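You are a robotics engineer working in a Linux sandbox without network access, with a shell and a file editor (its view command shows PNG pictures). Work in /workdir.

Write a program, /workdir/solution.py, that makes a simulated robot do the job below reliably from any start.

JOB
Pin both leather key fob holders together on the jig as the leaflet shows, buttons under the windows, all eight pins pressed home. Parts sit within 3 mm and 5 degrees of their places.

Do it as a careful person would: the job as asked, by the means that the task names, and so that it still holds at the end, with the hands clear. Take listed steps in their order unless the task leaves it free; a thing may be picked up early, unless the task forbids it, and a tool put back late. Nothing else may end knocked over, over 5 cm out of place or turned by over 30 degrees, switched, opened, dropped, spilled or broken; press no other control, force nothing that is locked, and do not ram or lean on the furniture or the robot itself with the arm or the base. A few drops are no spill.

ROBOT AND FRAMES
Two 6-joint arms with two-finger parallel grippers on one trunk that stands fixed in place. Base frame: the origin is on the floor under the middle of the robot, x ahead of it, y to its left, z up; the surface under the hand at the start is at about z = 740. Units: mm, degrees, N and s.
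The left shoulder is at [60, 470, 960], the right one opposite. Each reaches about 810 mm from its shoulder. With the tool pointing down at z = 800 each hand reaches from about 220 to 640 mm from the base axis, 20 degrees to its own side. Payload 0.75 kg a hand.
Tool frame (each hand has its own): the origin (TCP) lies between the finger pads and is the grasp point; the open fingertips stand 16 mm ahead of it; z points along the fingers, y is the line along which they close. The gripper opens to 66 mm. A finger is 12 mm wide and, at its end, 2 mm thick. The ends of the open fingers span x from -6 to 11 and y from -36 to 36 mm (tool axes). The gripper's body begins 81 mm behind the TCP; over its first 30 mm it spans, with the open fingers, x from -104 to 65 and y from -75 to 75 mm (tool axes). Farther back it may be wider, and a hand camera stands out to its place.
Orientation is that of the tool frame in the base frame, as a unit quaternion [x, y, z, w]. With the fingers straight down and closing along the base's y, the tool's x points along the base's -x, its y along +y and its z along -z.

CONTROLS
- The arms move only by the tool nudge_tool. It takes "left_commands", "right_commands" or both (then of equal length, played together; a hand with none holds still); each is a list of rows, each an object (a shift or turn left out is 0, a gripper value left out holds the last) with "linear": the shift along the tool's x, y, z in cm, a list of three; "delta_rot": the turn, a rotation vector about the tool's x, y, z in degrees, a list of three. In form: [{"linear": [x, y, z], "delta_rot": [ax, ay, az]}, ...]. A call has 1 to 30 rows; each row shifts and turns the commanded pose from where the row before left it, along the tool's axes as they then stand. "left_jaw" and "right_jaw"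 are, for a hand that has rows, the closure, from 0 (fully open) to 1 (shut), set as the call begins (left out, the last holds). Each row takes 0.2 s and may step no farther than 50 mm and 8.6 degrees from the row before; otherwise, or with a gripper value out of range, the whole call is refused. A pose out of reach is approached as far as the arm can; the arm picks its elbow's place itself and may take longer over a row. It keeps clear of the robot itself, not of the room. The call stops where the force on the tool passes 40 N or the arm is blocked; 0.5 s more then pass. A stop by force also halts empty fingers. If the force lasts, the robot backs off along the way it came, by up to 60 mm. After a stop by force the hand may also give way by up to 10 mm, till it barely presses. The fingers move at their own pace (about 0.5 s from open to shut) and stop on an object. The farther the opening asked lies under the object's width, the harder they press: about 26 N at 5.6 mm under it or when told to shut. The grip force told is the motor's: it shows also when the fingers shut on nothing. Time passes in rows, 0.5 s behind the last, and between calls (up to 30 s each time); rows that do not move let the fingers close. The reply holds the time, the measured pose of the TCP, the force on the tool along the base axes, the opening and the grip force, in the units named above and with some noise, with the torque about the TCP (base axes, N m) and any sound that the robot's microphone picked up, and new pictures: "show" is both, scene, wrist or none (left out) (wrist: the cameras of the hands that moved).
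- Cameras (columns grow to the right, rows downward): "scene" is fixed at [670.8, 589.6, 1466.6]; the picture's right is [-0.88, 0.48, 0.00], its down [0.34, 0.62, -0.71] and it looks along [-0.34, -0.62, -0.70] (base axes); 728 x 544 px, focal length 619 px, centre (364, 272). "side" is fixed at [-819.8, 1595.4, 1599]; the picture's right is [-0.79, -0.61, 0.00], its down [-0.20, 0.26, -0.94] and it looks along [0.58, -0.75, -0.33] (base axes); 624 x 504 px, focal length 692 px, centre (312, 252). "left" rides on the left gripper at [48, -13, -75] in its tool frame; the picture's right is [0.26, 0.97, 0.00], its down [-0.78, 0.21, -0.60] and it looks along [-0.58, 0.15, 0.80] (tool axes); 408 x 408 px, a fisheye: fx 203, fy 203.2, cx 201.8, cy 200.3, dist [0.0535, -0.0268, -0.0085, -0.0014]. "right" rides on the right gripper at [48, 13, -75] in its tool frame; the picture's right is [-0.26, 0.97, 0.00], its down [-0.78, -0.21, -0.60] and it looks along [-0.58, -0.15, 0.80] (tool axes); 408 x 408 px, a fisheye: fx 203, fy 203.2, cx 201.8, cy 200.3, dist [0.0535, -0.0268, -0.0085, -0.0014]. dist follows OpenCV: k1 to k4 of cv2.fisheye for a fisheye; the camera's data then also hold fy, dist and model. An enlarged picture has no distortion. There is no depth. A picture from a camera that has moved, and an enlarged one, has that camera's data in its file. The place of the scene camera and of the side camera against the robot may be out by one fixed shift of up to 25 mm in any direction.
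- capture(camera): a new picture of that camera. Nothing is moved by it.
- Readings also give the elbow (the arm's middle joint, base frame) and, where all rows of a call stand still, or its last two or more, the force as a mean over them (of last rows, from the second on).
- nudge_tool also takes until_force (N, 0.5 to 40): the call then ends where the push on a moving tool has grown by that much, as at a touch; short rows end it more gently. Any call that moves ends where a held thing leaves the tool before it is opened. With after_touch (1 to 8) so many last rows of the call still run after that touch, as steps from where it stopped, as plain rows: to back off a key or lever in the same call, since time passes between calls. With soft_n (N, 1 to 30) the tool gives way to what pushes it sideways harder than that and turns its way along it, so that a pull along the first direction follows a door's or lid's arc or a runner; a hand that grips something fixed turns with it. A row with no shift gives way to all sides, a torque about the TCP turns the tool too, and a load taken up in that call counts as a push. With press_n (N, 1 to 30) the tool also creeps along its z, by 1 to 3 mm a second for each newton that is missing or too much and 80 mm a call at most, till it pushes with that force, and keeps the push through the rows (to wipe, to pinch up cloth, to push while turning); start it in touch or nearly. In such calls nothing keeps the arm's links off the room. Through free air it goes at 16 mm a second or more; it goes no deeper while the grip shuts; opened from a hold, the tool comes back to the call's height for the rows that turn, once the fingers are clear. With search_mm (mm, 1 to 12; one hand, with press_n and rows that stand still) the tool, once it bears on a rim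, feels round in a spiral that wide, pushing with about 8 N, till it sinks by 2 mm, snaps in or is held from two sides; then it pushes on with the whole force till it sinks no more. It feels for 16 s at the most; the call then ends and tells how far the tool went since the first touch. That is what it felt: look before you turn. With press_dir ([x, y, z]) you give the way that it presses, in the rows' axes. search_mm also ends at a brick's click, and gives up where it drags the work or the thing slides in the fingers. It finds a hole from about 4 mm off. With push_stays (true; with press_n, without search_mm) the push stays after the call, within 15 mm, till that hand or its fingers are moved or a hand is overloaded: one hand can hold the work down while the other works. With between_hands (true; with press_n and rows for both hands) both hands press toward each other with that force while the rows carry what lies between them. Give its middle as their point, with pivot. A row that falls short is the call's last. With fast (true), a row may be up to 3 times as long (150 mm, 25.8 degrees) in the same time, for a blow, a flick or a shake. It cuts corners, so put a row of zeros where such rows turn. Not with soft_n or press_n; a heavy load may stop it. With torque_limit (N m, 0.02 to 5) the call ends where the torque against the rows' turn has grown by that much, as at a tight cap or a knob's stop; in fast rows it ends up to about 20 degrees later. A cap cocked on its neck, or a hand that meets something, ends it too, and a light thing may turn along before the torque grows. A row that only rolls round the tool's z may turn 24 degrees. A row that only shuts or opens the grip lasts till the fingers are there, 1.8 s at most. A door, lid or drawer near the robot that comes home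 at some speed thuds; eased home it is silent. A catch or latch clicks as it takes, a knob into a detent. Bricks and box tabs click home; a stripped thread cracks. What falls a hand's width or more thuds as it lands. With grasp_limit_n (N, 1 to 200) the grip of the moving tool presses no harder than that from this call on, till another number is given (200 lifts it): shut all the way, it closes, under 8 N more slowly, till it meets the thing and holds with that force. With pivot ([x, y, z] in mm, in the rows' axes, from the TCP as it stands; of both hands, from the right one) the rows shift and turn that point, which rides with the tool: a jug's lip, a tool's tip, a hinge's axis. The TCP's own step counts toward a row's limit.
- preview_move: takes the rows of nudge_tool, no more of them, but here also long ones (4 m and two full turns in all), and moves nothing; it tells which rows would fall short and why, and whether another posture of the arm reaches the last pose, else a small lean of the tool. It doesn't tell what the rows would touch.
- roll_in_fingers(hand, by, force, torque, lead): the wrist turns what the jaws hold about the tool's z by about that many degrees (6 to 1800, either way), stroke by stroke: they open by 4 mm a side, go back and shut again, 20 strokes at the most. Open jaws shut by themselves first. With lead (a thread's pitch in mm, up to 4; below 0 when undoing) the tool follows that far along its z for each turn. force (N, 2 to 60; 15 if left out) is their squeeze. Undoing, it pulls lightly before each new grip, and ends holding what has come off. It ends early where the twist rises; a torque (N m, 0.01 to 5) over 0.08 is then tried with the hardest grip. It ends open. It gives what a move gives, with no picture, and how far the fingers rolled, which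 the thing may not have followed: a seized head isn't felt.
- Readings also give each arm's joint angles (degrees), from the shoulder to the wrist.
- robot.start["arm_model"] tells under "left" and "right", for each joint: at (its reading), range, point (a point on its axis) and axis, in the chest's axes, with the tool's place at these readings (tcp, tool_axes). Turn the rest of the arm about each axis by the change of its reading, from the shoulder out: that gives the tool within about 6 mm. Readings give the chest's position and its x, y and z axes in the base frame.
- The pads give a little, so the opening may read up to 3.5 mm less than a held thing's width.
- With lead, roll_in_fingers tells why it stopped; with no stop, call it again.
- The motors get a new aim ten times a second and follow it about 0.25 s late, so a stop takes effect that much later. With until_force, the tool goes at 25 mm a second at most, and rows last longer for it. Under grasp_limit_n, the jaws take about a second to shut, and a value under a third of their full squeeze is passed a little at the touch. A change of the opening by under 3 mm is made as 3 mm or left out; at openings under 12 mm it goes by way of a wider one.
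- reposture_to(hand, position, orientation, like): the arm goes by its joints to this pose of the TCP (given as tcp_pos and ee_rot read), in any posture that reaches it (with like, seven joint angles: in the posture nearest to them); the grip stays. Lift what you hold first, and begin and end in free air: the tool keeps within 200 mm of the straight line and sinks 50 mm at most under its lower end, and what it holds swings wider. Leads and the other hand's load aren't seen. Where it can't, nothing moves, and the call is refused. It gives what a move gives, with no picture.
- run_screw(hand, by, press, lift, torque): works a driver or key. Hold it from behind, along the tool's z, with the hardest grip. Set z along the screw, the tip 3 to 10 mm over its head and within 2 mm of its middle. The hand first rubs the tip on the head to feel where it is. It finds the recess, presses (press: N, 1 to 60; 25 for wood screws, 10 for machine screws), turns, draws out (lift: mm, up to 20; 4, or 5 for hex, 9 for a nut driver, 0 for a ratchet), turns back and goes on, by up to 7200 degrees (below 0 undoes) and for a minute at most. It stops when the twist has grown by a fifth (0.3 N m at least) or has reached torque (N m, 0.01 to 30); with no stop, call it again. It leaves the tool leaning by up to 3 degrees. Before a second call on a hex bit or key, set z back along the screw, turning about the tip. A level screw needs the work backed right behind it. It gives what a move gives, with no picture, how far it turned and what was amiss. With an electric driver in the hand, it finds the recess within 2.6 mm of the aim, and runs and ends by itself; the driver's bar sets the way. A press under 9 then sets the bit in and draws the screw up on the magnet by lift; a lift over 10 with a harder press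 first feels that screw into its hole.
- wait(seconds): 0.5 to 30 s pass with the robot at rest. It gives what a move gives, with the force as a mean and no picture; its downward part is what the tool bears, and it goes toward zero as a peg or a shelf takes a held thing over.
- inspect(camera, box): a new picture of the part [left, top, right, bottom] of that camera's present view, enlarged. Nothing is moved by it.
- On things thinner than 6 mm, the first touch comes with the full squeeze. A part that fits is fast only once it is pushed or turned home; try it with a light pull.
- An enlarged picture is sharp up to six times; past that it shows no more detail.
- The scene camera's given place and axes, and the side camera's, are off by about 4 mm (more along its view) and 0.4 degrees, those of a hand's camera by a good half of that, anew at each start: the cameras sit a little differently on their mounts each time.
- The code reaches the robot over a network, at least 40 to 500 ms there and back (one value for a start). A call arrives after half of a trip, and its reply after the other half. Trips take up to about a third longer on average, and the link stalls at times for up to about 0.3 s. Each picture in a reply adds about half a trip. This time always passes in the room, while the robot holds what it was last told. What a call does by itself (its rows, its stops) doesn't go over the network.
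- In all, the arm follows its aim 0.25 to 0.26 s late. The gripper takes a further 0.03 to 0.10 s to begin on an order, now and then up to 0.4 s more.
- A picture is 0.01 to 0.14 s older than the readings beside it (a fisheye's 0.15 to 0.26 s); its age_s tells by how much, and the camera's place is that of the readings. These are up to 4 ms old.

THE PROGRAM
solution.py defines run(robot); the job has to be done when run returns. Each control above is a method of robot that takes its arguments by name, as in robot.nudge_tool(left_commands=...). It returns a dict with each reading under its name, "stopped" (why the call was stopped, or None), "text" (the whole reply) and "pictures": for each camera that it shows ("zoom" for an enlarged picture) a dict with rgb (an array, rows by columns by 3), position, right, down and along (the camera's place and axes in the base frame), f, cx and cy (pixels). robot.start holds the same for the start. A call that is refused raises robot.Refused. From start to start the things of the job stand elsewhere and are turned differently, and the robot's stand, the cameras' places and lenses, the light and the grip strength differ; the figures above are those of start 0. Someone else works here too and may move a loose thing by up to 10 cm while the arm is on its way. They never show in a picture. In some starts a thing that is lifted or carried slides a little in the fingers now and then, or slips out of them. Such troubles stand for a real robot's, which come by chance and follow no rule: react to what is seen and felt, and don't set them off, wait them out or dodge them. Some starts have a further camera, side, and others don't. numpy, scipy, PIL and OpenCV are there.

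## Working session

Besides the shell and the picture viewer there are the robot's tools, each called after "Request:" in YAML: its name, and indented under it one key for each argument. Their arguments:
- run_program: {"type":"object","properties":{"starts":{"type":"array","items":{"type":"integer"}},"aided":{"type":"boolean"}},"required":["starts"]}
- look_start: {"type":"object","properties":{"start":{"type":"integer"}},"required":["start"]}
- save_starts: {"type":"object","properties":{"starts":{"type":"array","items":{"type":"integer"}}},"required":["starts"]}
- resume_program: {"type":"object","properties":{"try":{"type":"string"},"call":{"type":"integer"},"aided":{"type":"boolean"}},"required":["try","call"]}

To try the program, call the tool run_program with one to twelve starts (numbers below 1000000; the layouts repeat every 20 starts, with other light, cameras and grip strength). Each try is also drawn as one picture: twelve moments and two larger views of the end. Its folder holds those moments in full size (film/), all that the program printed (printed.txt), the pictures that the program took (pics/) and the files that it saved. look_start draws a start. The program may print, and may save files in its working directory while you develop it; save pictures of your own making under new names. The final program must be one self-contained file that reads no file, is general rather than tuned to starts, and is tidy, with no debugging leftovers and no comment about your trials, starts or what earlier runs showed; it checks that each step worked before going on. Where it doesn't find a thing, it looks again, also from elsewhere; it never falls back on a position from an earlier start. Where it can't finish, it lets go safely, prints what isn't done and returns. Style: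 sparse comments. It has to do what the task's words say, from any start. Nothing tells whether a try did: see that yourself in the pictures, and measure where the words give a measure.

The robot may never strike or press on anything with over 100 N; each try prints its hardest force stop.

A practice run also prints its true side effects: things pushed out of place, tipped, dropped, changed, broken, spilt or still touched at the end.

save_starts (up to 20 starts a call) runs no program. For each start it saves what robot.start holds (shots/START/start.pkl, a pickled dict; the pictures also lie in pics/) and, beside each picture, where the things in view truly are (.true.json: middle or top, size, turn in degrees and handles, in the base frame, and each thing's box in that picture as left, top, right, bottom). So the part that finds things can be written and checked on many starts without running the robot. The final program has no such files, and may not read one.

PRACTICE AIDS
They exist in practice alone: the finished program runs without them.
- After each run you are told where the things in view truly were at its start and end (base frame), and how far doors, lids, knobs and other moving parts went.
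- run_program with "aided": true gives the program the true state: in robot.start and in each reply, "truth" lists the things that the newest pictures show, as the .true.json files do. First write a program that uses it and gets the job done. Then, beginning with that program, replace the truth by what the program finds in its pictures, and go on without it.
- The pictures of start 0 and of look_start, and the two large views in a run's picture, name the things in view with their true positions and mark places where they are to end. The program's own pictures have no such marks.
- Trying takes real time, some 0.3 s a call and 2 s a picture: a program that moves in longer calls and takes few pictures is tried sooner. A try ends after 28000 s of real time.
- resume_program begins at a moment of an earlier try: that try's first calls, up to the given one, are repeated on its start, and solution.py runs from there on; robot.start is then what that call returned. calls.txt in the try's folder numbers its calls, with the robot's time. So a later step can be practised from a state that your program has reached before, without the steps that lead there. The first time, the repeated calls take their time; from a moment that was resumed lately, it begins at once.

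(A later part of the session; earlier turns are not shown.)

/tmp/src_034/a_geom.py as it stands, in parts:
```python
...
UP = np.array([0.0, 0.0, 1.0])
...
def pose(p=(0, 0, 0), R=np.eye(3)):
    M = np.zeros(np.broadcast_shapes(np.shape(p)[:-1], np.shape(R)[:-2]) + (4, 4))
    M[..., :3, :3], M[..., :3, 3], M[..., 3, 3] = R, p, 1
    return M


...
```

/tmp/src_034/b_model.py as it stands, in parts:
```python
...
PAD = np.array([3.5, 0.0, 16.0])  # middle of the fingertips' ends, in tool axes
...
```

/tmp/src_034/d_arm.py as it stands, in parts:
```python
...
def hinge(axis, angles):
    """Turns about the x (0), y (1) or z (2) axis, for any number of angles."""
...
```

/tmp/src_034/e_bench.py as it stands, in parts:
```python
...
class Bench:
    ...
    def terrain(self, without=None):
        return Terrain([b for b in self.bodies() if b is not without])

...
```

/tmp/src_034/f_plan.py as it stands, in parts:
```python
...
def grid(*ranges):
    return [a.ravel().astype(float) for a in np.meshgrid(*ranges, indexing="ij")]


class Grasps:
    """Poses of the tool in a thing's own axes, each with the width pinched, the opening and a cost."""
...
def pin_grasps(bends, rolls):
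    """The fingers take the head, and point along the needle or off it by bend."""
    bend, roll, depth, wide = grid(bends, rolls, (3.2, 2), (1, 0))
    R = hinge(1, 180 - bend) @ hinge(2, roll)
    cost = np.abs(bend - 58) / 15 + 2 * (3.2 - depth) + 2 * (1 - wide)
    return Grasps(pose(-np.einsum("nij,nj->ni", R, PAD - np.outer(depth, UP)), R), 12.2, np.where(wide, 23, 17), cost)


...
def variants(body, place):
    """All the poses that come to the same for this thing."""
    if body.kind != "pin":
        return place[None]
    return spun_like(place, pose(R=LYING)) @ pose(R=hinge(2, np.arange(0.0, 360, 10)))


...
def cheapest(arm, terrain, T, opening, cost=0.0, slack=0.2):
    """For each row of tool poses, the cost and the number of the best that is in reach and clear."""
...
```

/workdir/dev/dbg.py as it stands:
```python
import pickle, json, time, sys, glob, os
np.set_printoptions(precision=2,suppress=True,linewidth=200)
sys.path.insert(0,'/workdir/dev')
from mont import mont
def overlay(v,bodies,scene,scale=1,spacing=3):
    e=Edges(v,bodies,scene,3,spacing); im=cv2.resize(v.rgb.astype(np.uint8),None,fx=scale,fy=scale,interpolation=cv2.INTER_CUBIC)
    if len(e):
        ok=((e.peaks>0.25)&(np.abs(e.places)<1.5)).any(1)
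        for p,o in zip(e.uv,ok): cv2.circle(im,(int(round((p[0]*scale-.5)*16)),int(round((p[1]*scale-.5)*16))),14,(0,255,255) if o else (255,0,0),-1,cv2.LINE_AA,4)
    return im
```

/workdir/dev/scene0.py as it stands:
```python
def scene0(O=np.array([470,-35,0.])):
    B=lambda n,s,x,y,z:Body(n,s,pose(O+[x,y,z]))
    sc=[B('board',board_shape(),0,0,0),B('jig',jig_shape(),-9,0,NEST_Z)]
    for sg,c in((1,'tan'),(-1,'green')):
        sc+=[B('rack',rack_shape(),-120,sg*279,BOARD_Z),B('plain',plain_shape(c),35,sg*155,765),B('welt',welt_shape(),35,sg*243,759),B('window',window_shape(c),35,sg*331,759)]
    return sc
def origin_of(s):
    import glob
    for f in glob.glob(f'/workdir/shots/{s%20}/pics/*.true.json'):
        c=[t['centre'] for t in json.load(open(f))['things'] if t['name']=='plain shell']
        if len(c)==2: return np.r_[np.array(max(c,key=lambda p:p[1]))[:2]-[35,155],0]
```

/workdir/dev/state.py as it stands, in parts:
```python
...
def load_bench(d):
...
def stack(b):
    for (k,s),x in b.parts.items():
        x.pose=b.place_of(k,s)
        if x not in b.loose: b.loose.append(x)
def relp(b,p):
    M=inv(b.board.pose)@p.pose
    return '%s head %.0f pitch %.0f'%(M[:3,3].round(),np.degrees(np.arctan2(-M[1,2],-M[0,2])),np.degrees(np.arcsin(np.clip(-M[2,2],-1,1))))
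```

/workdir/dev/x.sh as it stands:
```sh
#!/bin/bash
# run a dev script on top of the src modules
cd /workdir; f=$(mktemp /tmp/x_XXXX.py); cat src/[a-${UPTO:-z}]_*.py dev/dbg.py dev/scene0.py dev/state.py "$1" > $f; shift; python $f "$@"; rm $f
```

```bash
cd /workdir; cat > /tmp/t9.py <<'E'
def G_head(bends=(35, 45, 52, 60, 68, 76, 90, 105, 120, 135, 150)): return pin_grasps(bends,(0,180))
def G_collar():
    bend, roll, depth, wide = grid((45,60,75,90,105), (0,180), (2.5, 1.2), (1, 0))
    R = hinge(1, 180 - bend) @ hinge(2, roll)
    return Grasps(pose([0,0,-15.5]-np.einsum("nij,nj->ni", R, PAD - np.outer(depth, UP)), R), 7.7, np.where(wide, 18, 12.5), 4+2*(1-wide))
def G_ends():
    yaw, side, wide = grid((90,-90), (-2.5,0,2.5), (1, 0))
    R = hinge(1, 90+0*yaw) @ hinge(2, yaw)
    return Grasps(pose([0,0,-14]-np.einsum("nij,nj->ni", R, PAD - np.column_stack([side,0*side,3+0*side])), R), 41, np.where(wide, 52, 46), 4+2*(1-wide))
SETS=dict(head=G_head(),collar=G_collar(),ends=G_ends())
def costs(b,p):
    ter=b.terrain(p); V=variants(p,p.pose)
    return {k:min(cheapest(arm,ter,V@G.tools[:,None],G.opening[:,None],G.cost[:,None])[0].min() for arm in b.arms) for k,G in SETS.items()}
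if __name__=='__main__':
  for n in (0,1,2,3,4,7,11,12,13,15):
    b=load_bench('runs/012_start%d'%n)
    for built in (0,1):
        if built: stack(b)
        for p in b.pins:
            c=costs(b,p)
            if c['head']>14: print(n,'built' if built else 'early',relp(b,p),{k:round(float(v),1) for k,v in c.items()},flush=True)
E
time dev/x.sh /tmp/t9.py
```

```text
0 early [-176.   61.  746.] head -73 pitch -0 {'head': inf, 'collar': inf, 'ends': inf}
0 early [-177.   11.  746.] head 89 pitch 0 {'head': inf, 'collar': inf, 'ends': inf}
0 early [ 63.  48. 758.] head -52 pitch 0 {'head': inf, 'collar': 17.4, 'ends': inf}
0 early [-178.  297.  746.] head -48 pitch 0 {'head': inf, 'collar': inf, 'ends': inf}
0 built [-176.   61.  746.] head -73 pitch -0 {'head': inf, 'collar': inf, 'ends': inf}
0 built [-177.   11.  746.] head 89 pitch 0 {'head': inf, 'collar': inf, 'ends': inf}
0 built [ 63.  48. 758.] head -52 pitch 0 {'head': inf, 'collar': inf, 'ends': inf}
0 built [-178.  297.  746.] head -48 pitch 0 {'head': inf, 'collar': inf, 'ends': inf}
1 early [-179.  -10.  746.] head 76 pitch 0 {'head': inf, 'collar': inf, 'ends': inf}
1 early [-110. -190.  758.] head 157 pitch 0 {'head': inf, 'collar': 10.4, 'ends': inf}
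1 early [-141.  303.  758.] head -124 pitch -0 {'head': inf, 'collar': 7.0, 'ends': inf}
1 built [-179.  -10.  746.] head 76 pitch 0 {'head': inf, 'collar': inf, 'ends': inf}
1 built [-110. -190.  758.] head 157 pitch 0 {'head': inf, 'collar': 5.0, 'ends': inf}
1 built [-141.  303.  758.] head -124 pitch -0 {'head': inf, 'collar': 7.0, 'ends': inf}
2 early [-118.  195.  758.] head -49 pitch -0 {'head': inf, 'collar': 4.0, 'ends': inf}
2 early [-99. 328. 758.] head 41 pitch 0 {'head': inf, 'collar': 4.0, 'ends': inf}
2 built [-118.  195.  758.] head -49 pitch -0 {'head': inf, 'collar': 4.0, 'ends': inf}
2 built [-99. 328. 758.] head 41 pitch 0 {'head': inf, 'collar': 4.0, 'ends': inf}
3 early [ 125. -155.  746.] head -76 pitch -0 {'head': inf, 'collar': inf, 'ends': inf}
3 early [-175.  231.  746.] head 150 pitch -0 {'head': inf, 'collar': 4.0, 'ends': inf}
3 built [ 125. -155.  746.] head -76 pitch -0 {'head': inf, 'collar': inf, 'ends': inf}
3 built [-175.  231.  746.] head 150 pitch -0 {'head': inf, 'collar': 4.0, 'ends': inf}
4 early [-180.  102.  746.] head -62 pitch -0 {'head': inf, 'collar': inf, 'ends': inf}
4 early [ -96. -248.  758.] head -104 pitch -0 {'head': inf, 'collar': inf, 'ends': inf}
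4 built [-180.  102.  746.] head -62 pitch -0 {'head': inf, 'collar': inf, 'ends': inf}
4 built [ -96. -248.  758.] head -104 pitch -0 {'head': inf, 'collar': inf, 'ends': inf}
7 early [ -97. -264.  758.] head 69 pitch 0 {'head': inf, 'collar': 7.1, 'ends': 5.0}
7 built [ -97. -264.  758.] head 69 pitch 0 {'head': inf, 'collar': 7.1, 'ends': 5.0}
12 early [-173.  183.  747.] head 88 pitch 25 {'head': inf, 'collar': inf, 'ends': inf}
12 early [-173. -287.  746.] head -88 pitch 0 {'head': inf, 'collar': inf, 'ends': inf}
12 built [-173.  183.  747.] head 88 pitch 25 {'head': inf, 'collar': inf, 'ends': inf}
12 built [-173. -287.  746.] head -88 pitch 0 {'head': inf, 'collar': inf, 'ends': inf}
13 early [148. 279. 746.] head 6 pitch -0 {'head': inf, 'collar': inf, 'ends': inf}
13 early [ 60. -64. 758.] head 7 pitch 0 {'head': inf, 'collar': 15.3, 'ends': inf}
13 early [-140.  292.  758.] head -152 pitch -0 {'head': inf, 'collar': 4.0, 'ends': inf}
13 built [148. 279. 746.] head 6 pitch -0 {'head': inf, 'collar': inf, 'ends': inf}
13 built [ 60. -64. 758.] head 7 pitch 0 {'head': inf, 'collar': inf, 'ends': inf}
13 built [-140.  292.  758.] head -152 pitch -0 {'head': inf, 'collar': 4.0, 'ends': inf}
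15 early [ 127. -185.  746.] head 76 pitch 0 {'head': inf, 'collar': 8.4, 'ends': 6.5}
15 early [-178.  -60.  746.] head 99 pitch 0 {'head': inf, 'collar': 7.1, 'ends': 4.0}
15 early [130. -84. 746.] head -50 pitch 89 {'head': inf, 'collar': inf, 'ends': inf}
15 built [ 127. -185.  746.] head 76 pitch 0 {'head': inf, 'collar': 8.4, 'ends': 6.5}
15 built [-178.  -60.  746.] head 99 pitch 0 {'head': inf, 'collar': 7.1, 'ends': 4.0}
15 built [130. -84. 746.] head -50 pitch 89 {'head': inf, 'collar': inf, 'ends': inf}
real	0m31.463s
user	0m30.298s
sys	0m1.351s
```

```bash
cd /workdir; grep -E "PICK|PUT|INSERT|TROUBLE|RESULT|DRAG|PUSHED|confirm True" runs/034_start13/dbg.txt | cut -c1-170 | awk '!seen[substr($0,index($0,"]"))]++' | head -100
```

```text
[11]  confirm True black remote at [-106.6  174.7  760.6] rot [  0.5  -0.3 -31.4] 0.98/217 o003_conf.jpg
[12]  confirm True brass pin at [147.4 279.5 746.1] head 6 pitch -0.2 0.95/71 o004_conf.jpg
[14]  confirm True brass pin at [-27.3 336.4 758.1] head -97 pitch 0.0 0.66/67 o006_conf.jpg
[16]  confirm True brass pin at [-175.7   83.2  753. ] head 45 pitch 12.7 0.84/36 o008_conf.jpg
[20]  confirm True brass pin at [ 60.2 -63.7 758.1] head 7 pitch 0.1 0.92/71 o009_conf.jpg
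[26]  confirm True blue remote at [-119.9  -63.8  760.7] rot [ 0.3 -0.5 61.5] 0.78/180 o012_conf.jpg
[27]  confirm True brass pin at [-107.6 -160.1  758.1] head 159 pitch -0.0 0.80/47 o013_conf.jpg
[28]  confirm True brass pin at [-156.6  -73.   758.1] head -164 pitch 0.0 0.71/52 o014_conf.jpg
[30]  confirm True brass pin at [ -89.5 -253.8  758.3] head 74 pitch -0.1 0.75/27 o016_conf.jpg
[36]  confirm True brass pin at [-141.4  291.5  758.6] head -153 pitch 14.1 0.67/69 o019_conf.jpg
[54] PICK left tan plain shell at [ 35. 155. 765.] rot [0. 0. 0.] head 0 tilt 40 camz 0.6 yz 0.0 open 66.0 cost 7.01 last True
[78] PUT tan plain shell last head -1 tilt 41 camz 0.7 yz 0.0
[345] RESULT tan plain shell [ 1.12 -0.25  2.67 -3.53 -2.48 -0.12] 0.97/540 o034_result.jpg
[345] PICK left tan plain shell at [ -7.9  55.7 787.9] rot [-3.5 -2.5 -0.1] head -3 tilt 48 camz 0.7 yz 0.1 open 66.0 cost 8.89 last True
[367] PUT tan plain shell last head 0 tilt 45 camz 0.7 yz -0.0
[471] RESULT tan plain shell [-0.17  0.61 -0.56  0.32  0.04 -0.27] 0.93/525 o041_result.jpg
[471] PICK right green plain shell at [  35. -155.  765.] rot [0. 0. 0.] head 0 tilt 40 camz 0.6 yz 0.0 open 66.0 cost 3.15 last True
[490] PUT green plain shell last head 2 tilt 41 camz 0.6 yz -0.0
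[523] RESULT green plain shell [ 0.38 -0.23 -0.16 -0.22  0.51  0.42] 0.94/532 o046_result.jpg
[523] PICK left black remote at [-106.6  174.7  760.6] rot [  0.5  -0.3 -31.4] head -29 tilt 20 camz -0.3 yz 0.0 open 49.0 cost 21.39 last False
[541] PUT black remote STOP [-135.   39.  761.] head -87 tilt 21 camz -0.4 yz 0.0
[556] PICK left black remote at [-134.2   40.2  760.9] rot [  1.7   0.2 -89.4] head -88 tilt 39 camz 0.6 yz -0.0 open 49.0 cost 5.14 last True
[585] PUT black remote last head 2 tilt 40 camz 0.6 yz -0.0
[724] RESULT black remote [ 0.07  0.31 -0.76  0.12 -0.31  0.73] 0.88/313 o060_result.jpg
[724] PICK right blue remote at [-119.9  -63.8  760.7] rot [ 0.3 -0.5 61.5] head 62 tilt 46 camz 0.7 yz -0.0 open 49.0 cost 2.28 last True
[751] PUT blue remote last head 1 tilt 45 camz 0.7 yz -0.0
[776] RESULT blue remote [-0.56 -0.74  0.02  0.04 -0.46  0.44] 0.92/328 o066_result.jpg
[776] PICK left brown welt at [ 35. 243. 759.] rot [0. 0. 0.] head 0 tilt 40 camz 0.6 yz 0.0 open 66.0 cost 6.56 last True
[833] PUT brown welt last head -0 tilt 40 camz 0.6 yz -0.0
[1063] RESULT brown welt [ 0.42 -0.05 -0.02  0.35  0.05 -0.21] 0.83/453 o077_result.jpg
[1063] PICK right brown welt at [  35. -243.  759.] rot [0. 0. 0.] head 0 tilt 30 camz 0.5 yz 0.0 open 66.0 cost 2.91 last True
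[1088] PUT brown welt last head 1 tilt 29 camz 0.5 yz -0.0
[1131] RESULT brown welt [-0.5   0.07 -0.46 -0.24  0.    0.03] 0.79/414 o083_result.jpg
[1131] PICK left tan window shell at [ 35. 331. 759.] rot [0. 0. 0.] head 0 tilt 55 camz -0.8 yz 0.0 open 55.5 cost 6.7 last True
[1152] PUT tan window shell last head 1 tilt 55 camz -0.8 yz 0.0
[1325] TROUBLE the tan window shell can't be made out in the fingers
[1327] PUT tan window shell last head 1 tilt 55 camz -0.8 yz -0.0
[1350] RESULT tan window shell [ 0.08  0.24 -0.56 -0.26 -0.12 -0.68] 0.86/203 o095_result.jpg
[1350] PICK right green window shell at [  35. -331.  759.] rot [0. 0. 0.] head 0 tilt 30 camz 0.5 yz 0.0 open 55.5 cost 1.63 last True
[1371] PUT green window shell last head 1 tilt 29 camz 0.5 yz -0.0
[1472] RESULT green window shell [-1.13 -0.56 -0.05 -0.12 -0.3  -0.82] 0.91/444 o103_result.jpg
[1472] PICK right green window shell at [-10.1 -56.6 792.7] rot [-0.1 -0.3 -0.8] head -1 tilt 40 camz 0.6 yz 0.0 open 55.5 cost 1.17 last True
[1506] PUT green window shell last head 1 tilt 40 camz 0.6 yz -0.0
[1625] RESULT green window shell [-0.53 -0.55 -0.09 -0.09 -0.15  0.02] 0.92/473 o112_result.jpg
[1625] PICK left brass pin at [-27.3 336.4 758.1] head -97 pitch 0.0 head -96 tilt 30 camz -0.5 yz -0.0 open 23.0 cost 1.09 last True
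[1649] INSERT (1, 36.5, 21.5) [0. 0.] head -60 tilt 60 camz 0.9 yz 0.0
[1778]   PUSHED 14.44
[1778] TROUBLE the pin was held up -0 mm into its hole
[1780] INSERT (1, 36.5, 21.5) [-0.  0.] head -60 tilt 59 camz 0.9 yz 0.0
[1829]   PUSHED 14.57
[1829] TROUBLE the pin was held up -1 mm into its hole
[1831] INSERT (1, 36.5, 21.5) [ 0.05 -0.7 ] head -20 tilt 59 camz 0.9 yz 0.0
[1869]   PUSHED 14.56
[1871] PUT brass pin STOP [-135.   39.  758.] head -1 tilt 31 camz -0.5 yz -0.0
[1888] PICK right brass pin at [-134.9   39.7  758.1] head 1 pitch -0.4 head 1 tilt 30 camz -0.5 yz -0.0 open 23.0 cost 2.28 last True
[1909] INSERT (-1, 36.5, 21.5) [0. 0.] head 59 tilt 59 camz 0.9 yz 0.0
[1945]   PUSHED 1.12
[1950] RESULT pin [ 0.53 -0.6   4.84] lean 1.02 0.81/70 o129_pin.jpg
[1950] PICK right brass pin at [-175.7   83.2  753. ] head 45 pitch 12.7 head 45 tilt 58 camz -0.8 yz -0.0 open 23.0 cost 5.31 last True
[1955] TROUBLE the brass pin is no longer where it was
[1962]  confirm True brass pin at [-181.5   78.8  746.5] head 49 pitch 9.3 0.71/78 o132_conf.jpg
[1962] PICK right brass pin at [-181.5   78.8  746.5] head 49 pitch 9.3 head 49 tilt 54 camz -0.8 yz -0.0 open 23.0 cost 5.87 last True
[1982] INSERT (1, 36.5, -21.5) [0. 0.] head 50 tilt 46 camz 0.7 yz 0.0
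[2003]   PUSHED 12.08
[2003] TROUBLE the pin was held up 2 mm into its hole
[2005] INSERT (1, 36.5, -21.5) [-0.  0.] head 50 tilt 46 camz 0.7 yz 0.0
[2028]   PUSHED 2.36
[2033] RESULT pin [ 0.15 -0.28  5.49] lean 0.47 0.74/63 o139_pin.jpg
[2033] PICK right brass pin at [-107.6 -160.1  758.1] head 159 pitch -0.0 head 159 tilt 30 camz -0.5 yz -0.0 open 23.0 cost 2.97 last True
[2053] INSERT (-1, 36.5, -21.5) [0. 0.] head 10 tilt 60 camz 0.9 yz -0.0
[2078]   PUSHED 0.46
[2083] RESULT pin [-0.23 -0.49  5.18] lean 0.75 0.75/57 o144_pin.jpg
[2083] PICK right brass pin at [-156.6  -73.   758.1] head -164 pitch 0.0 head -163 tilt 0 camz 0.0 yz -0.0 open 23.0 cost 16.04 last False
[2104] PUT brass pin STOP [-104. -121.  758.] head 110 tilt 1 camz 0.0 yz -0.0
[2118] PICK right brass pin at [-106.2 -120.7  758.1] head 90 pitch 2.7 head 91 tilt 33 camz -0.5 yz -0.0 open 23.0 cost 1.09 last True
[2134] INSERT (1, -36.5, 21.5) [0. 0.] head 31 tilt 57 camz 0.8 yz -0.0
[2245]   PUSHED 14.83
[2247] INSERT (1, -36.5, 21.5) [-0.  0.] head 31 tilt 56 camz 0.8 yz 0.0
[2314]   PUSHED 15.02
[2316] INSERT (1, -36.5, 21.5) [ 0.05 -0.7 ] head 31 tilt 56 camz 0.8 yz 0.0
[2370]   PUSHED 1.54
[2375] RESULT pin [-0.59 -0.62  5.89] lean 1.05 0.91/79 o163_pin.jpg
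[2375] PICK right brass pin at [ -89.5 -253.8  758.3] head 74 pitch -0.1 head 165 tilt 10 camz 0.0 yz 0.2 open 17.0 cost 20.73 last False
[2391] PUT brass pin STOP [-104. -121.  758.] head 149 tilt 1 camz 0.0 yz 0.0
[2411] PICK right brass pin at [-104.8 -120.1  758.1] head -29 pitch -1.1 head -29 tilt 29 camz -0.5 yz -0.0 open 23.0 cost 0.13 last True
[2426] INSERT (-1, -36.5, 21.5) [0. 0.] head 9 tilt 60 camz 0.9 yz 0.0
[2505]   PUSHED 8.02
[2505] TROUBLE the pin was held up 6 mm into its hole
[2507] INSERT (-1, -36.5, 21.5) [-0.  0.] head 9 tilt 60 camz 0.9 yz 0.0
[2532]   PUSHED 1.0
[2537] RESULT pin [-0.06 -0.54  5.39] lean 0.51 0.84/74 o176_pin.jpg
[2537] PICK left brass pin at [147.4 279.5 746.1] head 6 pitch -0.2 head -6 tilt 39 camz 0.6 yz 0.2 open 17.0 cost 27.91 last False
[2577] PUT brass pin STOP [-135.   79.  758.] head -90 tilt 39 camz 0.6 yz 0.0
[2597] PICK left brass pin at [-134.7   79.9  758.1] head -89 pitch 2.9 head -89 tilt 33 camz -0.5 yz -0.0 open 23.0 cost 0.37 last True
[2620] INSERT (1, -36.5, -21.5) [0. 0.] head -20 tilt 60 camz 0.9 yz 0.0
[2641]   PUSHED 1.56
[2646] RESULT pin [-0.98 -0.06  5.4 ] lean 1.63 0.80/70 o186_pin.jpg
[2646] DRAG ['brass pin at [ 60.2 -63.7 758.1] head 7 pitch 0.1', 'brass pin at [-141.4  291.5  758.6] head -153 pitch 14.1']
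[2667] DRAGGED [('brass pin at [-157.5  291.5  757. ] head -155 pitch 13.5', array([-28.,   0.,   0.]))] head 119 tilt 12 camz 0.2 yz 0.0
[2673]  confirm True brass pin at [-142.1  294.   758. ] head -149 pitch -0.0 0.75/93 o190_conf.jpg
```

```bash
cd /workdir; grep -E "PICK|PUT|INSERT|TROUBLE|RESULT|DRAG|PUSHED" runs/034_start3/dbg.txt | cut -c1-170 | awk '!seen[substr($0,index($0,"]"))]++' | head -100
```

```text
[100] PICK left tan plain shell at [ 35. 155. 765.] rot [0. 0. 0.] head -0 tilt 30 camz 0.5 yz 0.0 open 66.0 cost 2.6 last True
[115] PUT tan plain shell last head -1 tilt 30 camz 0.5 yz 0.0
[247] RESULT tan plain shell [ 0.63 -0.08 -0.01  0.55  0.52  0.06] 0.83/475 o031_result.jpg
[247] PICK right green plain shell at [  35. -155.  765.] rot [0. 0. 0.] head -0 tilt 25 camz 0.4 yz 0.0 open 66.0 cost 2.0 last True
[270] PUT green plain shell last head -0 tilt 25 camz 0.4 yz 0.0
[376] RESULT green plain shell [ 0.13 -0.49 -0.57 -0.19 -0.05 -0.05] 0.90/532 o040_result.jpg
[376] PICK left black remote at [-81.1 146.1 760.4] rot [  0.6  -0.6 -14.4] head -13 tilt 21 camz 0.4 yz -0.0 open 49.0 cost 1.25 last True
[396] PUT black remote last head 0 tilt 21 camz 0.4 yz -0.0
[428] RESULT black remote [ 0.3  -0.49 -0.49  0.22 -0.13 -0.02] 0.90/321 o045_result.jpg
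[428] PICK right blue remote at [-125.5  -31.9  760.7] rot [   0.7   -0.3 -119.2] head -117 tilt 10 camz 0.2 yz -0.0 open 49.0 cost 0.9 last True
[454] PUT blue remote last head 5 tilt 10 camz 0.2 yz -0.0
[554] RESULT blue remote [ 0.12 -0.15 -0.01  0.03 -0.55  1.28] 0.84/306 o053_result.jpg
[554] PICK left brown welt at [ 35. 243. 759.] rot [0. 0. 0.] head -0 tilt 25 camz 0.4 yz 0.0 open 66.0 cost 2.47 last True
[576] PUT brown welt last head -1 tilt 25 camz 0.4 yz 0.0
[640] RESULT brown welt [-0.06  0.84 -0.23  0.25 -0.25  0.01] 0.81/399 o059_result.jpg
[640] PICK right brown welt at [  35. -243.  759.] rot [0. 0. 0.] head -0 tilt 20 camz 0.3 yz 0.0 open 66.0 cost 2.34 last True
[667] PUT brown welt last head 1 tilt 20 camz 0.3 yz -0.0
[723] RESULT brown welt [-0.45 -0.75 -0.16 -0.01 -0.28  0.05] 0.81/415 o065_result.jpg
[723] PICK right brown welt at [ -9.5 -56.8 787.2] rot [-0.  -0.3  0.1] head -0 tilt 25 camz 0.4 yz 0.0 open 66.0 cost 2.0 last True
[850] RESULT brown welt [ 0.3  -0.16 -0.27 -0.14 -0.14 -0.09] 0.84/435 o073_result.jpg
[850] PICK left tan window shell at [ 35. 331. 759.] rot [0. 0. 0.] head -0 tilt 20 camz 0.3 yz 0.0 open 55.5 cost 1.0 last True
[869] PUT tan window shell last head -2 tilt 20 camz 0.3 yz 0.0
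[987] RESULT tan window shell [ 0.07  0.53  0.24  0.2  -0.47  0.45] 0.94/458 o082_result.jpg
[987] PICK right green window shell at [  35. -331.  759.] rot [0. 0. 0.] head -0 tilt 15 camz 0.3 yz 0.0 open 55.5 cost 1.22 last True
[1017] PUT green window shell last head 1 tilt 14 camz 0.2 yz -0.0
[1143] RESULT green window shell [-0.51 -0.74  0.33 -0.13 -0.2  -0.05] 0.90/446 o090_result.jpg
[1143] PICK right green window shell at [ -9.5 -56.7 793. ] rot [-0.1 -0.2 -0. ] head -1 tilt 25 camz 0.4 yz 0.0 open 55.5 cost 0.03 last True
[1182] PUT green window shell last head 0 tilt 25 camz 0.4 yz -0.0
[1212] RESULT green window shell [-0.14 -0.78  0.19 -0.17 -0.44 -0.3 ] 0.91/452 o095_result.jpg
[1212] PICK left brass pin at [-54.7 318.  758.1] head -163 pitch 0.1 head -163 tilt 30 camz -0.5 yz -0.0 open 23.0 cost 0.13 last True
[1233] INSERT (1, 36.5, 21.5) [0. 0.] head -71 tilt 60 camz 0.9 yz 0.0
[1258]   PUSHED 0.44
[1263] RESULT pin [0.28 0.32 3.92] lean 0.9 0.62/55 o100_pin.jpg
[1263] PICK right brass pin at [ -96.9 -168.2  758.1] head -13 pitch -0.1 head -13 tilt 30 camz -0.5 yz -0.0 open 23.0 cost 0.13 last True
[1283] INSERT (-1, 36.5, 21.5) [0. 0.] head 10 tilt 59 camz 0.9 yz -0.0
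[1317]   PUSHED 14.79
[1317] TROUBLE the pin was held up -1 mm into its hole
[1319] INSERT (-1, 36.5, 21.5) [-0.  0.] head 9 tilt 59 camz 0.9 yz 0.0
[1362]   PUSHED 15.22
[1364] INSERT (-1, 36.5, 21.5) [ 0.05 -0.7 ] head -1 tilt 58 camz 0.8 yz 0.0
[1426]   PUSHED 2.4
[1431] RESULT pin [-0.74 -1.12  6.93] lean 1.77 0.89/78 o112_pin.jpg
[1431] PICK left brass pin at [-57.2 349.  758.1] head 95 pitch -0.3 head 94 tilt 30 camz -0.5 yz -0.0 open 23.0 cost 0.22 last True
[1449] INSERT (1, 36.5, -21.5) [0. 0.] head -19 tilt 60 camz 0.9 yz -0.0
[1486]   PUSHED 14.56
[1488] INSERT (1, 36.5, -21.5) [-0.  0.] head -19 tilt 59 camz 0.9 yz -0.0
[1576]   PUSHED 1.63
[1581] RESULT pin [-0.62 -0.61  6.49] lean 1.13 0.97/85 o121_pin.jpg
[1581] PICK right brass pin at [ -41.5 -357.7  758.1] head -119 pitch -0.1 head -119 tilt 30 camz -0.5 yz -0.0 open 23.0 cost 0.16 last True
[1606] INSERT (-1, 36.5, -21.5) [0. 0.] head -0 tilt 59 camz 0.9 yz 0.0
[1643]   PUSHED 1.38
[1648] RESULT pin [-0.53 -0.64  6.02] lean 0.98 0.92/82 o126_pin.jpg
[1648] PICK left brass pin at [-123.2  401.3  747.4] head -105 pitch 26.5 head -106 tilt 48 camz -0.7 yz -0.0 open 23.0 cost 13.46 last False
[1672] PUT brass pin STOP [-135.   40.  758.] head -90 tilt 22 camz -0.4 yz 0.0
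[1690] PICK left brass pin at [-135.9   41.6  758.1] head -89 pitch -1.1 head -89 tilt 29 camz -0.5 yz -0.0 open 23.0 cost 0.13 last True
[1718] INSERT (1, -36.5, 21.5) [0. 0.] head -101 tilt 61 camz 0.9 yz 0.0
[1754]   PUSHED 0.29
[1759] RESULT pin [ 0.15 -0.03  4.62] lean 0.36 0.77/68 o135_pin.jpg
[1759] PICK right brass pin at [ 147.4 -281.9  746. ] head -89 pitch -0.1 head 1 tilt 10 camz 0.0 yz 0.2 open 23.0 cost 17.77 last False
[1785] PUT brass pin STOP [-135.    0.  758.] head 31 tilt 1 camz -0.0 yz 0.0
[1800] PICK right brass pin at [-135.    -0.8  758.1] head -1 pitch -0.4 head -1 tilt 30 camz -0.5 yz -0.0 open 23.0 cost 0.13 last True
[1827] INSERT (-1, -36.5, 21.5) [0. 0.] head 10 tilt 59 camz 0.9 yz 0.0
[1867]   PUSHED 0.71
[1872] RESULT pin [-0.53 -0.74  5.65] lean 0.83 0.97/85 o144_pin.jpg
[1872] DRAG ['brass pin at [ 125.1 -154.7  746.1] head -76 pitch -0.2', 'brass pin at [-174.5  230.9  746.1] head 151 pitch -0.1']
[1893] DRAGGED [('brass pin at [-189.2  239.2  746. ] head 150 pitch -0.2', array([-24.,  14.,   0.]))] head 176 tilt 9 camz 0.2 yz 0.0
[1893] TROUBLE the brass pin is no longer where it was
[1899] DRAG ['brass pin at [ 125.1 -154.7  746.1] head -76 pitch -0.2', 'brass pin at [-174.7  230.9  746.1] head 150 pitch -0.0']
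[1919] DRAGGED [('brass pin at [-189.3  239.1  745.9] head 149 pitch -0.3', array([-24.,  14.,   0.]))] head 176 tilt 9 camz 0.2 yz 0.0
[1926] DRAG ['brass pin at [ 125.1 -154.7  746.1] head -76 pitch -0.2', 'brass pin at [-174.7  230.9  746. ] head 150 pitch -0.0']
[1946] DRAGGED [('brass pin at [-189.3  239.   745.9] head 149 pitch -0.4', array([-24.,  14.,   0.]))] head 177 tilt 9 camz 0.2 yz 0.0
[1953] DRAG ['brass pin at [ 125.1 -154.7  746.1] head -76 pitch -0.2', 'brass pin at [-174.8  230.9  746. ] head 150 pitch -0.0']
[1973] DRAGGED [('brass pin at [-189.5  239.3  746. ] head 149 pitch -0.2', array([-24.,  14.,   0.]))] head 177 tilt 10 camz 0.2 yz 0.0
[1980] DRAG ['brass pin at [ 125.1 -154.7  746.1] head -76 pitch -0.2', 'brass pin at [-175.1  231.   746. ] head 150 pitch -0.0']
[2000] DRAGGED [('brass pin at [-189.7  239.4  745.9] head 149 pitch -0.1', array([-24.,  14.,   0.]))] head 176 tilt 10 camz 0.2 yz 0.0
[2007] DRAG ['brass pin at [ 125.1 -154.7  746.1] head -76 pitch -0.2', 'brass pin at [-175.2  231.2  746.1] head 150 pitch -0.0']
[2028] DRAGGED [('brass pin at [-189.8  239.2  746. ] head 149 pitch -0.3', array([-24.,  14.,   0.]))] head 176 tilt 10 camz 0.2 yz 0.0
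[2035] DRAG ['brass pin at [ 125.1 -154.7  746.1] head -76 pitch -0.2', 'brass pin at [-175.1  231.   746. ] head 150 pitch -0.1']
[2055] DRAGGED [('brass pin at [-189.6  239.2  745.9] head 149 pitch -0.2', array([-24.,  14.,   0.]))] head 177 tilt 10 camz 0.2 yz 0.0
[2062] DRAG ['brass pin at [ 125.1 -154.7  746.1] head -76 pitch -0.2', 'brass pin at [-175.1  231.1  746. ] head 149 pitch -0.0']
[2086] DRAGGED [('brass pin at [-189.7  239.5  745.9] head 149 pitch -0.1', array([-24.,  14.,   0.]))] head 175 tilt 10 camz 0.2 yz 0.0
[2092] DRAG ['brass pin at [ 125.1 -154.7  746.1] head -76 pitch -0.2', 'brass pin at [-175.2  231.2  746. ] head 150 pitch -0.1']
[2111] DRAGGED [('brass pin at [-189.9  239.5  745.9] head 149 pitch -0.4', array([-24.,  14.,   0.]))] head 177 tilt 10 camz 0.2 yz 0.0
[2118] DRAG ['brass pin at [ 125.1 -154.7  746.1] head -76 pitch -0.2', 'brass pin at [-175.3  231.3  746. ] head 150 pitch -0.0']
[2138] DRAGGED [('brass pin at [-189.8  239.7  745.9] head 149 pitch -0.1', array([-24.,  14.,   0.]))] head 179 tilt 10 camz 0.2 yz 0.0
[2145] DRAG ['brass pin at [ 125.1 -154.7  746.1] head -76 pitch -0.2', 'brass pin at [-175.1  231.2  746. ] head 149 pitch -0.0']
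[2165] DRAGGED [('brass pin at [-189.7  239.7  745.9] head 149 pitch -0.1', array([-24.,  14.,   0.]))] head 177 tilt 10 camz 0.2 yz 0.0
[2192] DRAGGED [('brass pin at [-189.4  239.3  746. ] head 149 pitch -0.2', array([-24.,  14.,   0.]))] head 177 tilt 10 camz 0.2 yz 0.0
[2199] DRAG ['brass pin at [ 125.1 -154.7  746.1] head -76 pitch -0.2', 'brass pin at [-175.3  231.4  746. ] head 150 pitch -0.1']
[2229] DRAGGED [('brass pin at [-190.   239.7  745.9] head 149 pitch -0.2', array([-24.,  14.,   0.]))] head 174 tilt 10 camz 0.2 yz 0.0
[2236] DRAG ['brass pin at [ 125.1 -154.7  746.1] head -76 pitch -0.2', 'brass pin at [-175.6  231.6  746.1] head 150 pitch -0.0']
[2256] DRAGGED [('brass pin at [-190.4  239.7  746. ] head 149 pitch -0.3', array([-24.,  14.,   0.]))] head 177 tilt 9 camz 0.2 yz 0.0
[2263] DRAG ['brass pin at [ 125.1 -154.7  746.1] head -76 pitch -0.2', 'brass pin at [-175.6  231.4  746. ] head 150 pitch -0.1']
[2283] DRAGGED [('brass pin at [-190.2  239.7  745.9] head 148 pitch -0.4', array([-24.,  14.,   0.]))] head 179 tilt 9 camz 0.2 yz 0.0
[2290] DRAG ['brass pin at [ 125.1 -154.7  746.1] head -76 pitch -0.2', 'brass pin at [-175.8  231.7  746. ] head 150 pitch -0.0']
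[2310] DRAGGED [('brass pin at [-190.5  240.1  745.9] head 149 pitch -0.1', array([-24.,  14.,   0.]))] head 178 tilt 10 camz 0.2 yz 0.0
[2317] DRAG ['brass pin at [ 125.1 -154.7  746.1] head -76 pitch -0.2', 'brass pin at [-176.1  231.6  746.6] head 150 pitch 11.7']
[2336] DRAGGED [('brass pin at [-192.3  231.3  745.7] head 150 pitch 10.9', array([-28.,   0.,   0.]))] head 148 tilt 21 camz 0.4 yz 0.0
[2342] DRAG ['brass pin at [ 125.1 -154.7  746.1] head -76 pitch -0.2', 'brass pin at [-177.9  228.7  746.4] head 146 pitch 15.0']
[2361] DRAGGED [('brass pin at [-194.2  228.3  745.9] head 147 pitch 13.2', array([-28.,   0.,   0.]))] head 148 tilt 21 camz 0.4 yz 0.0
```

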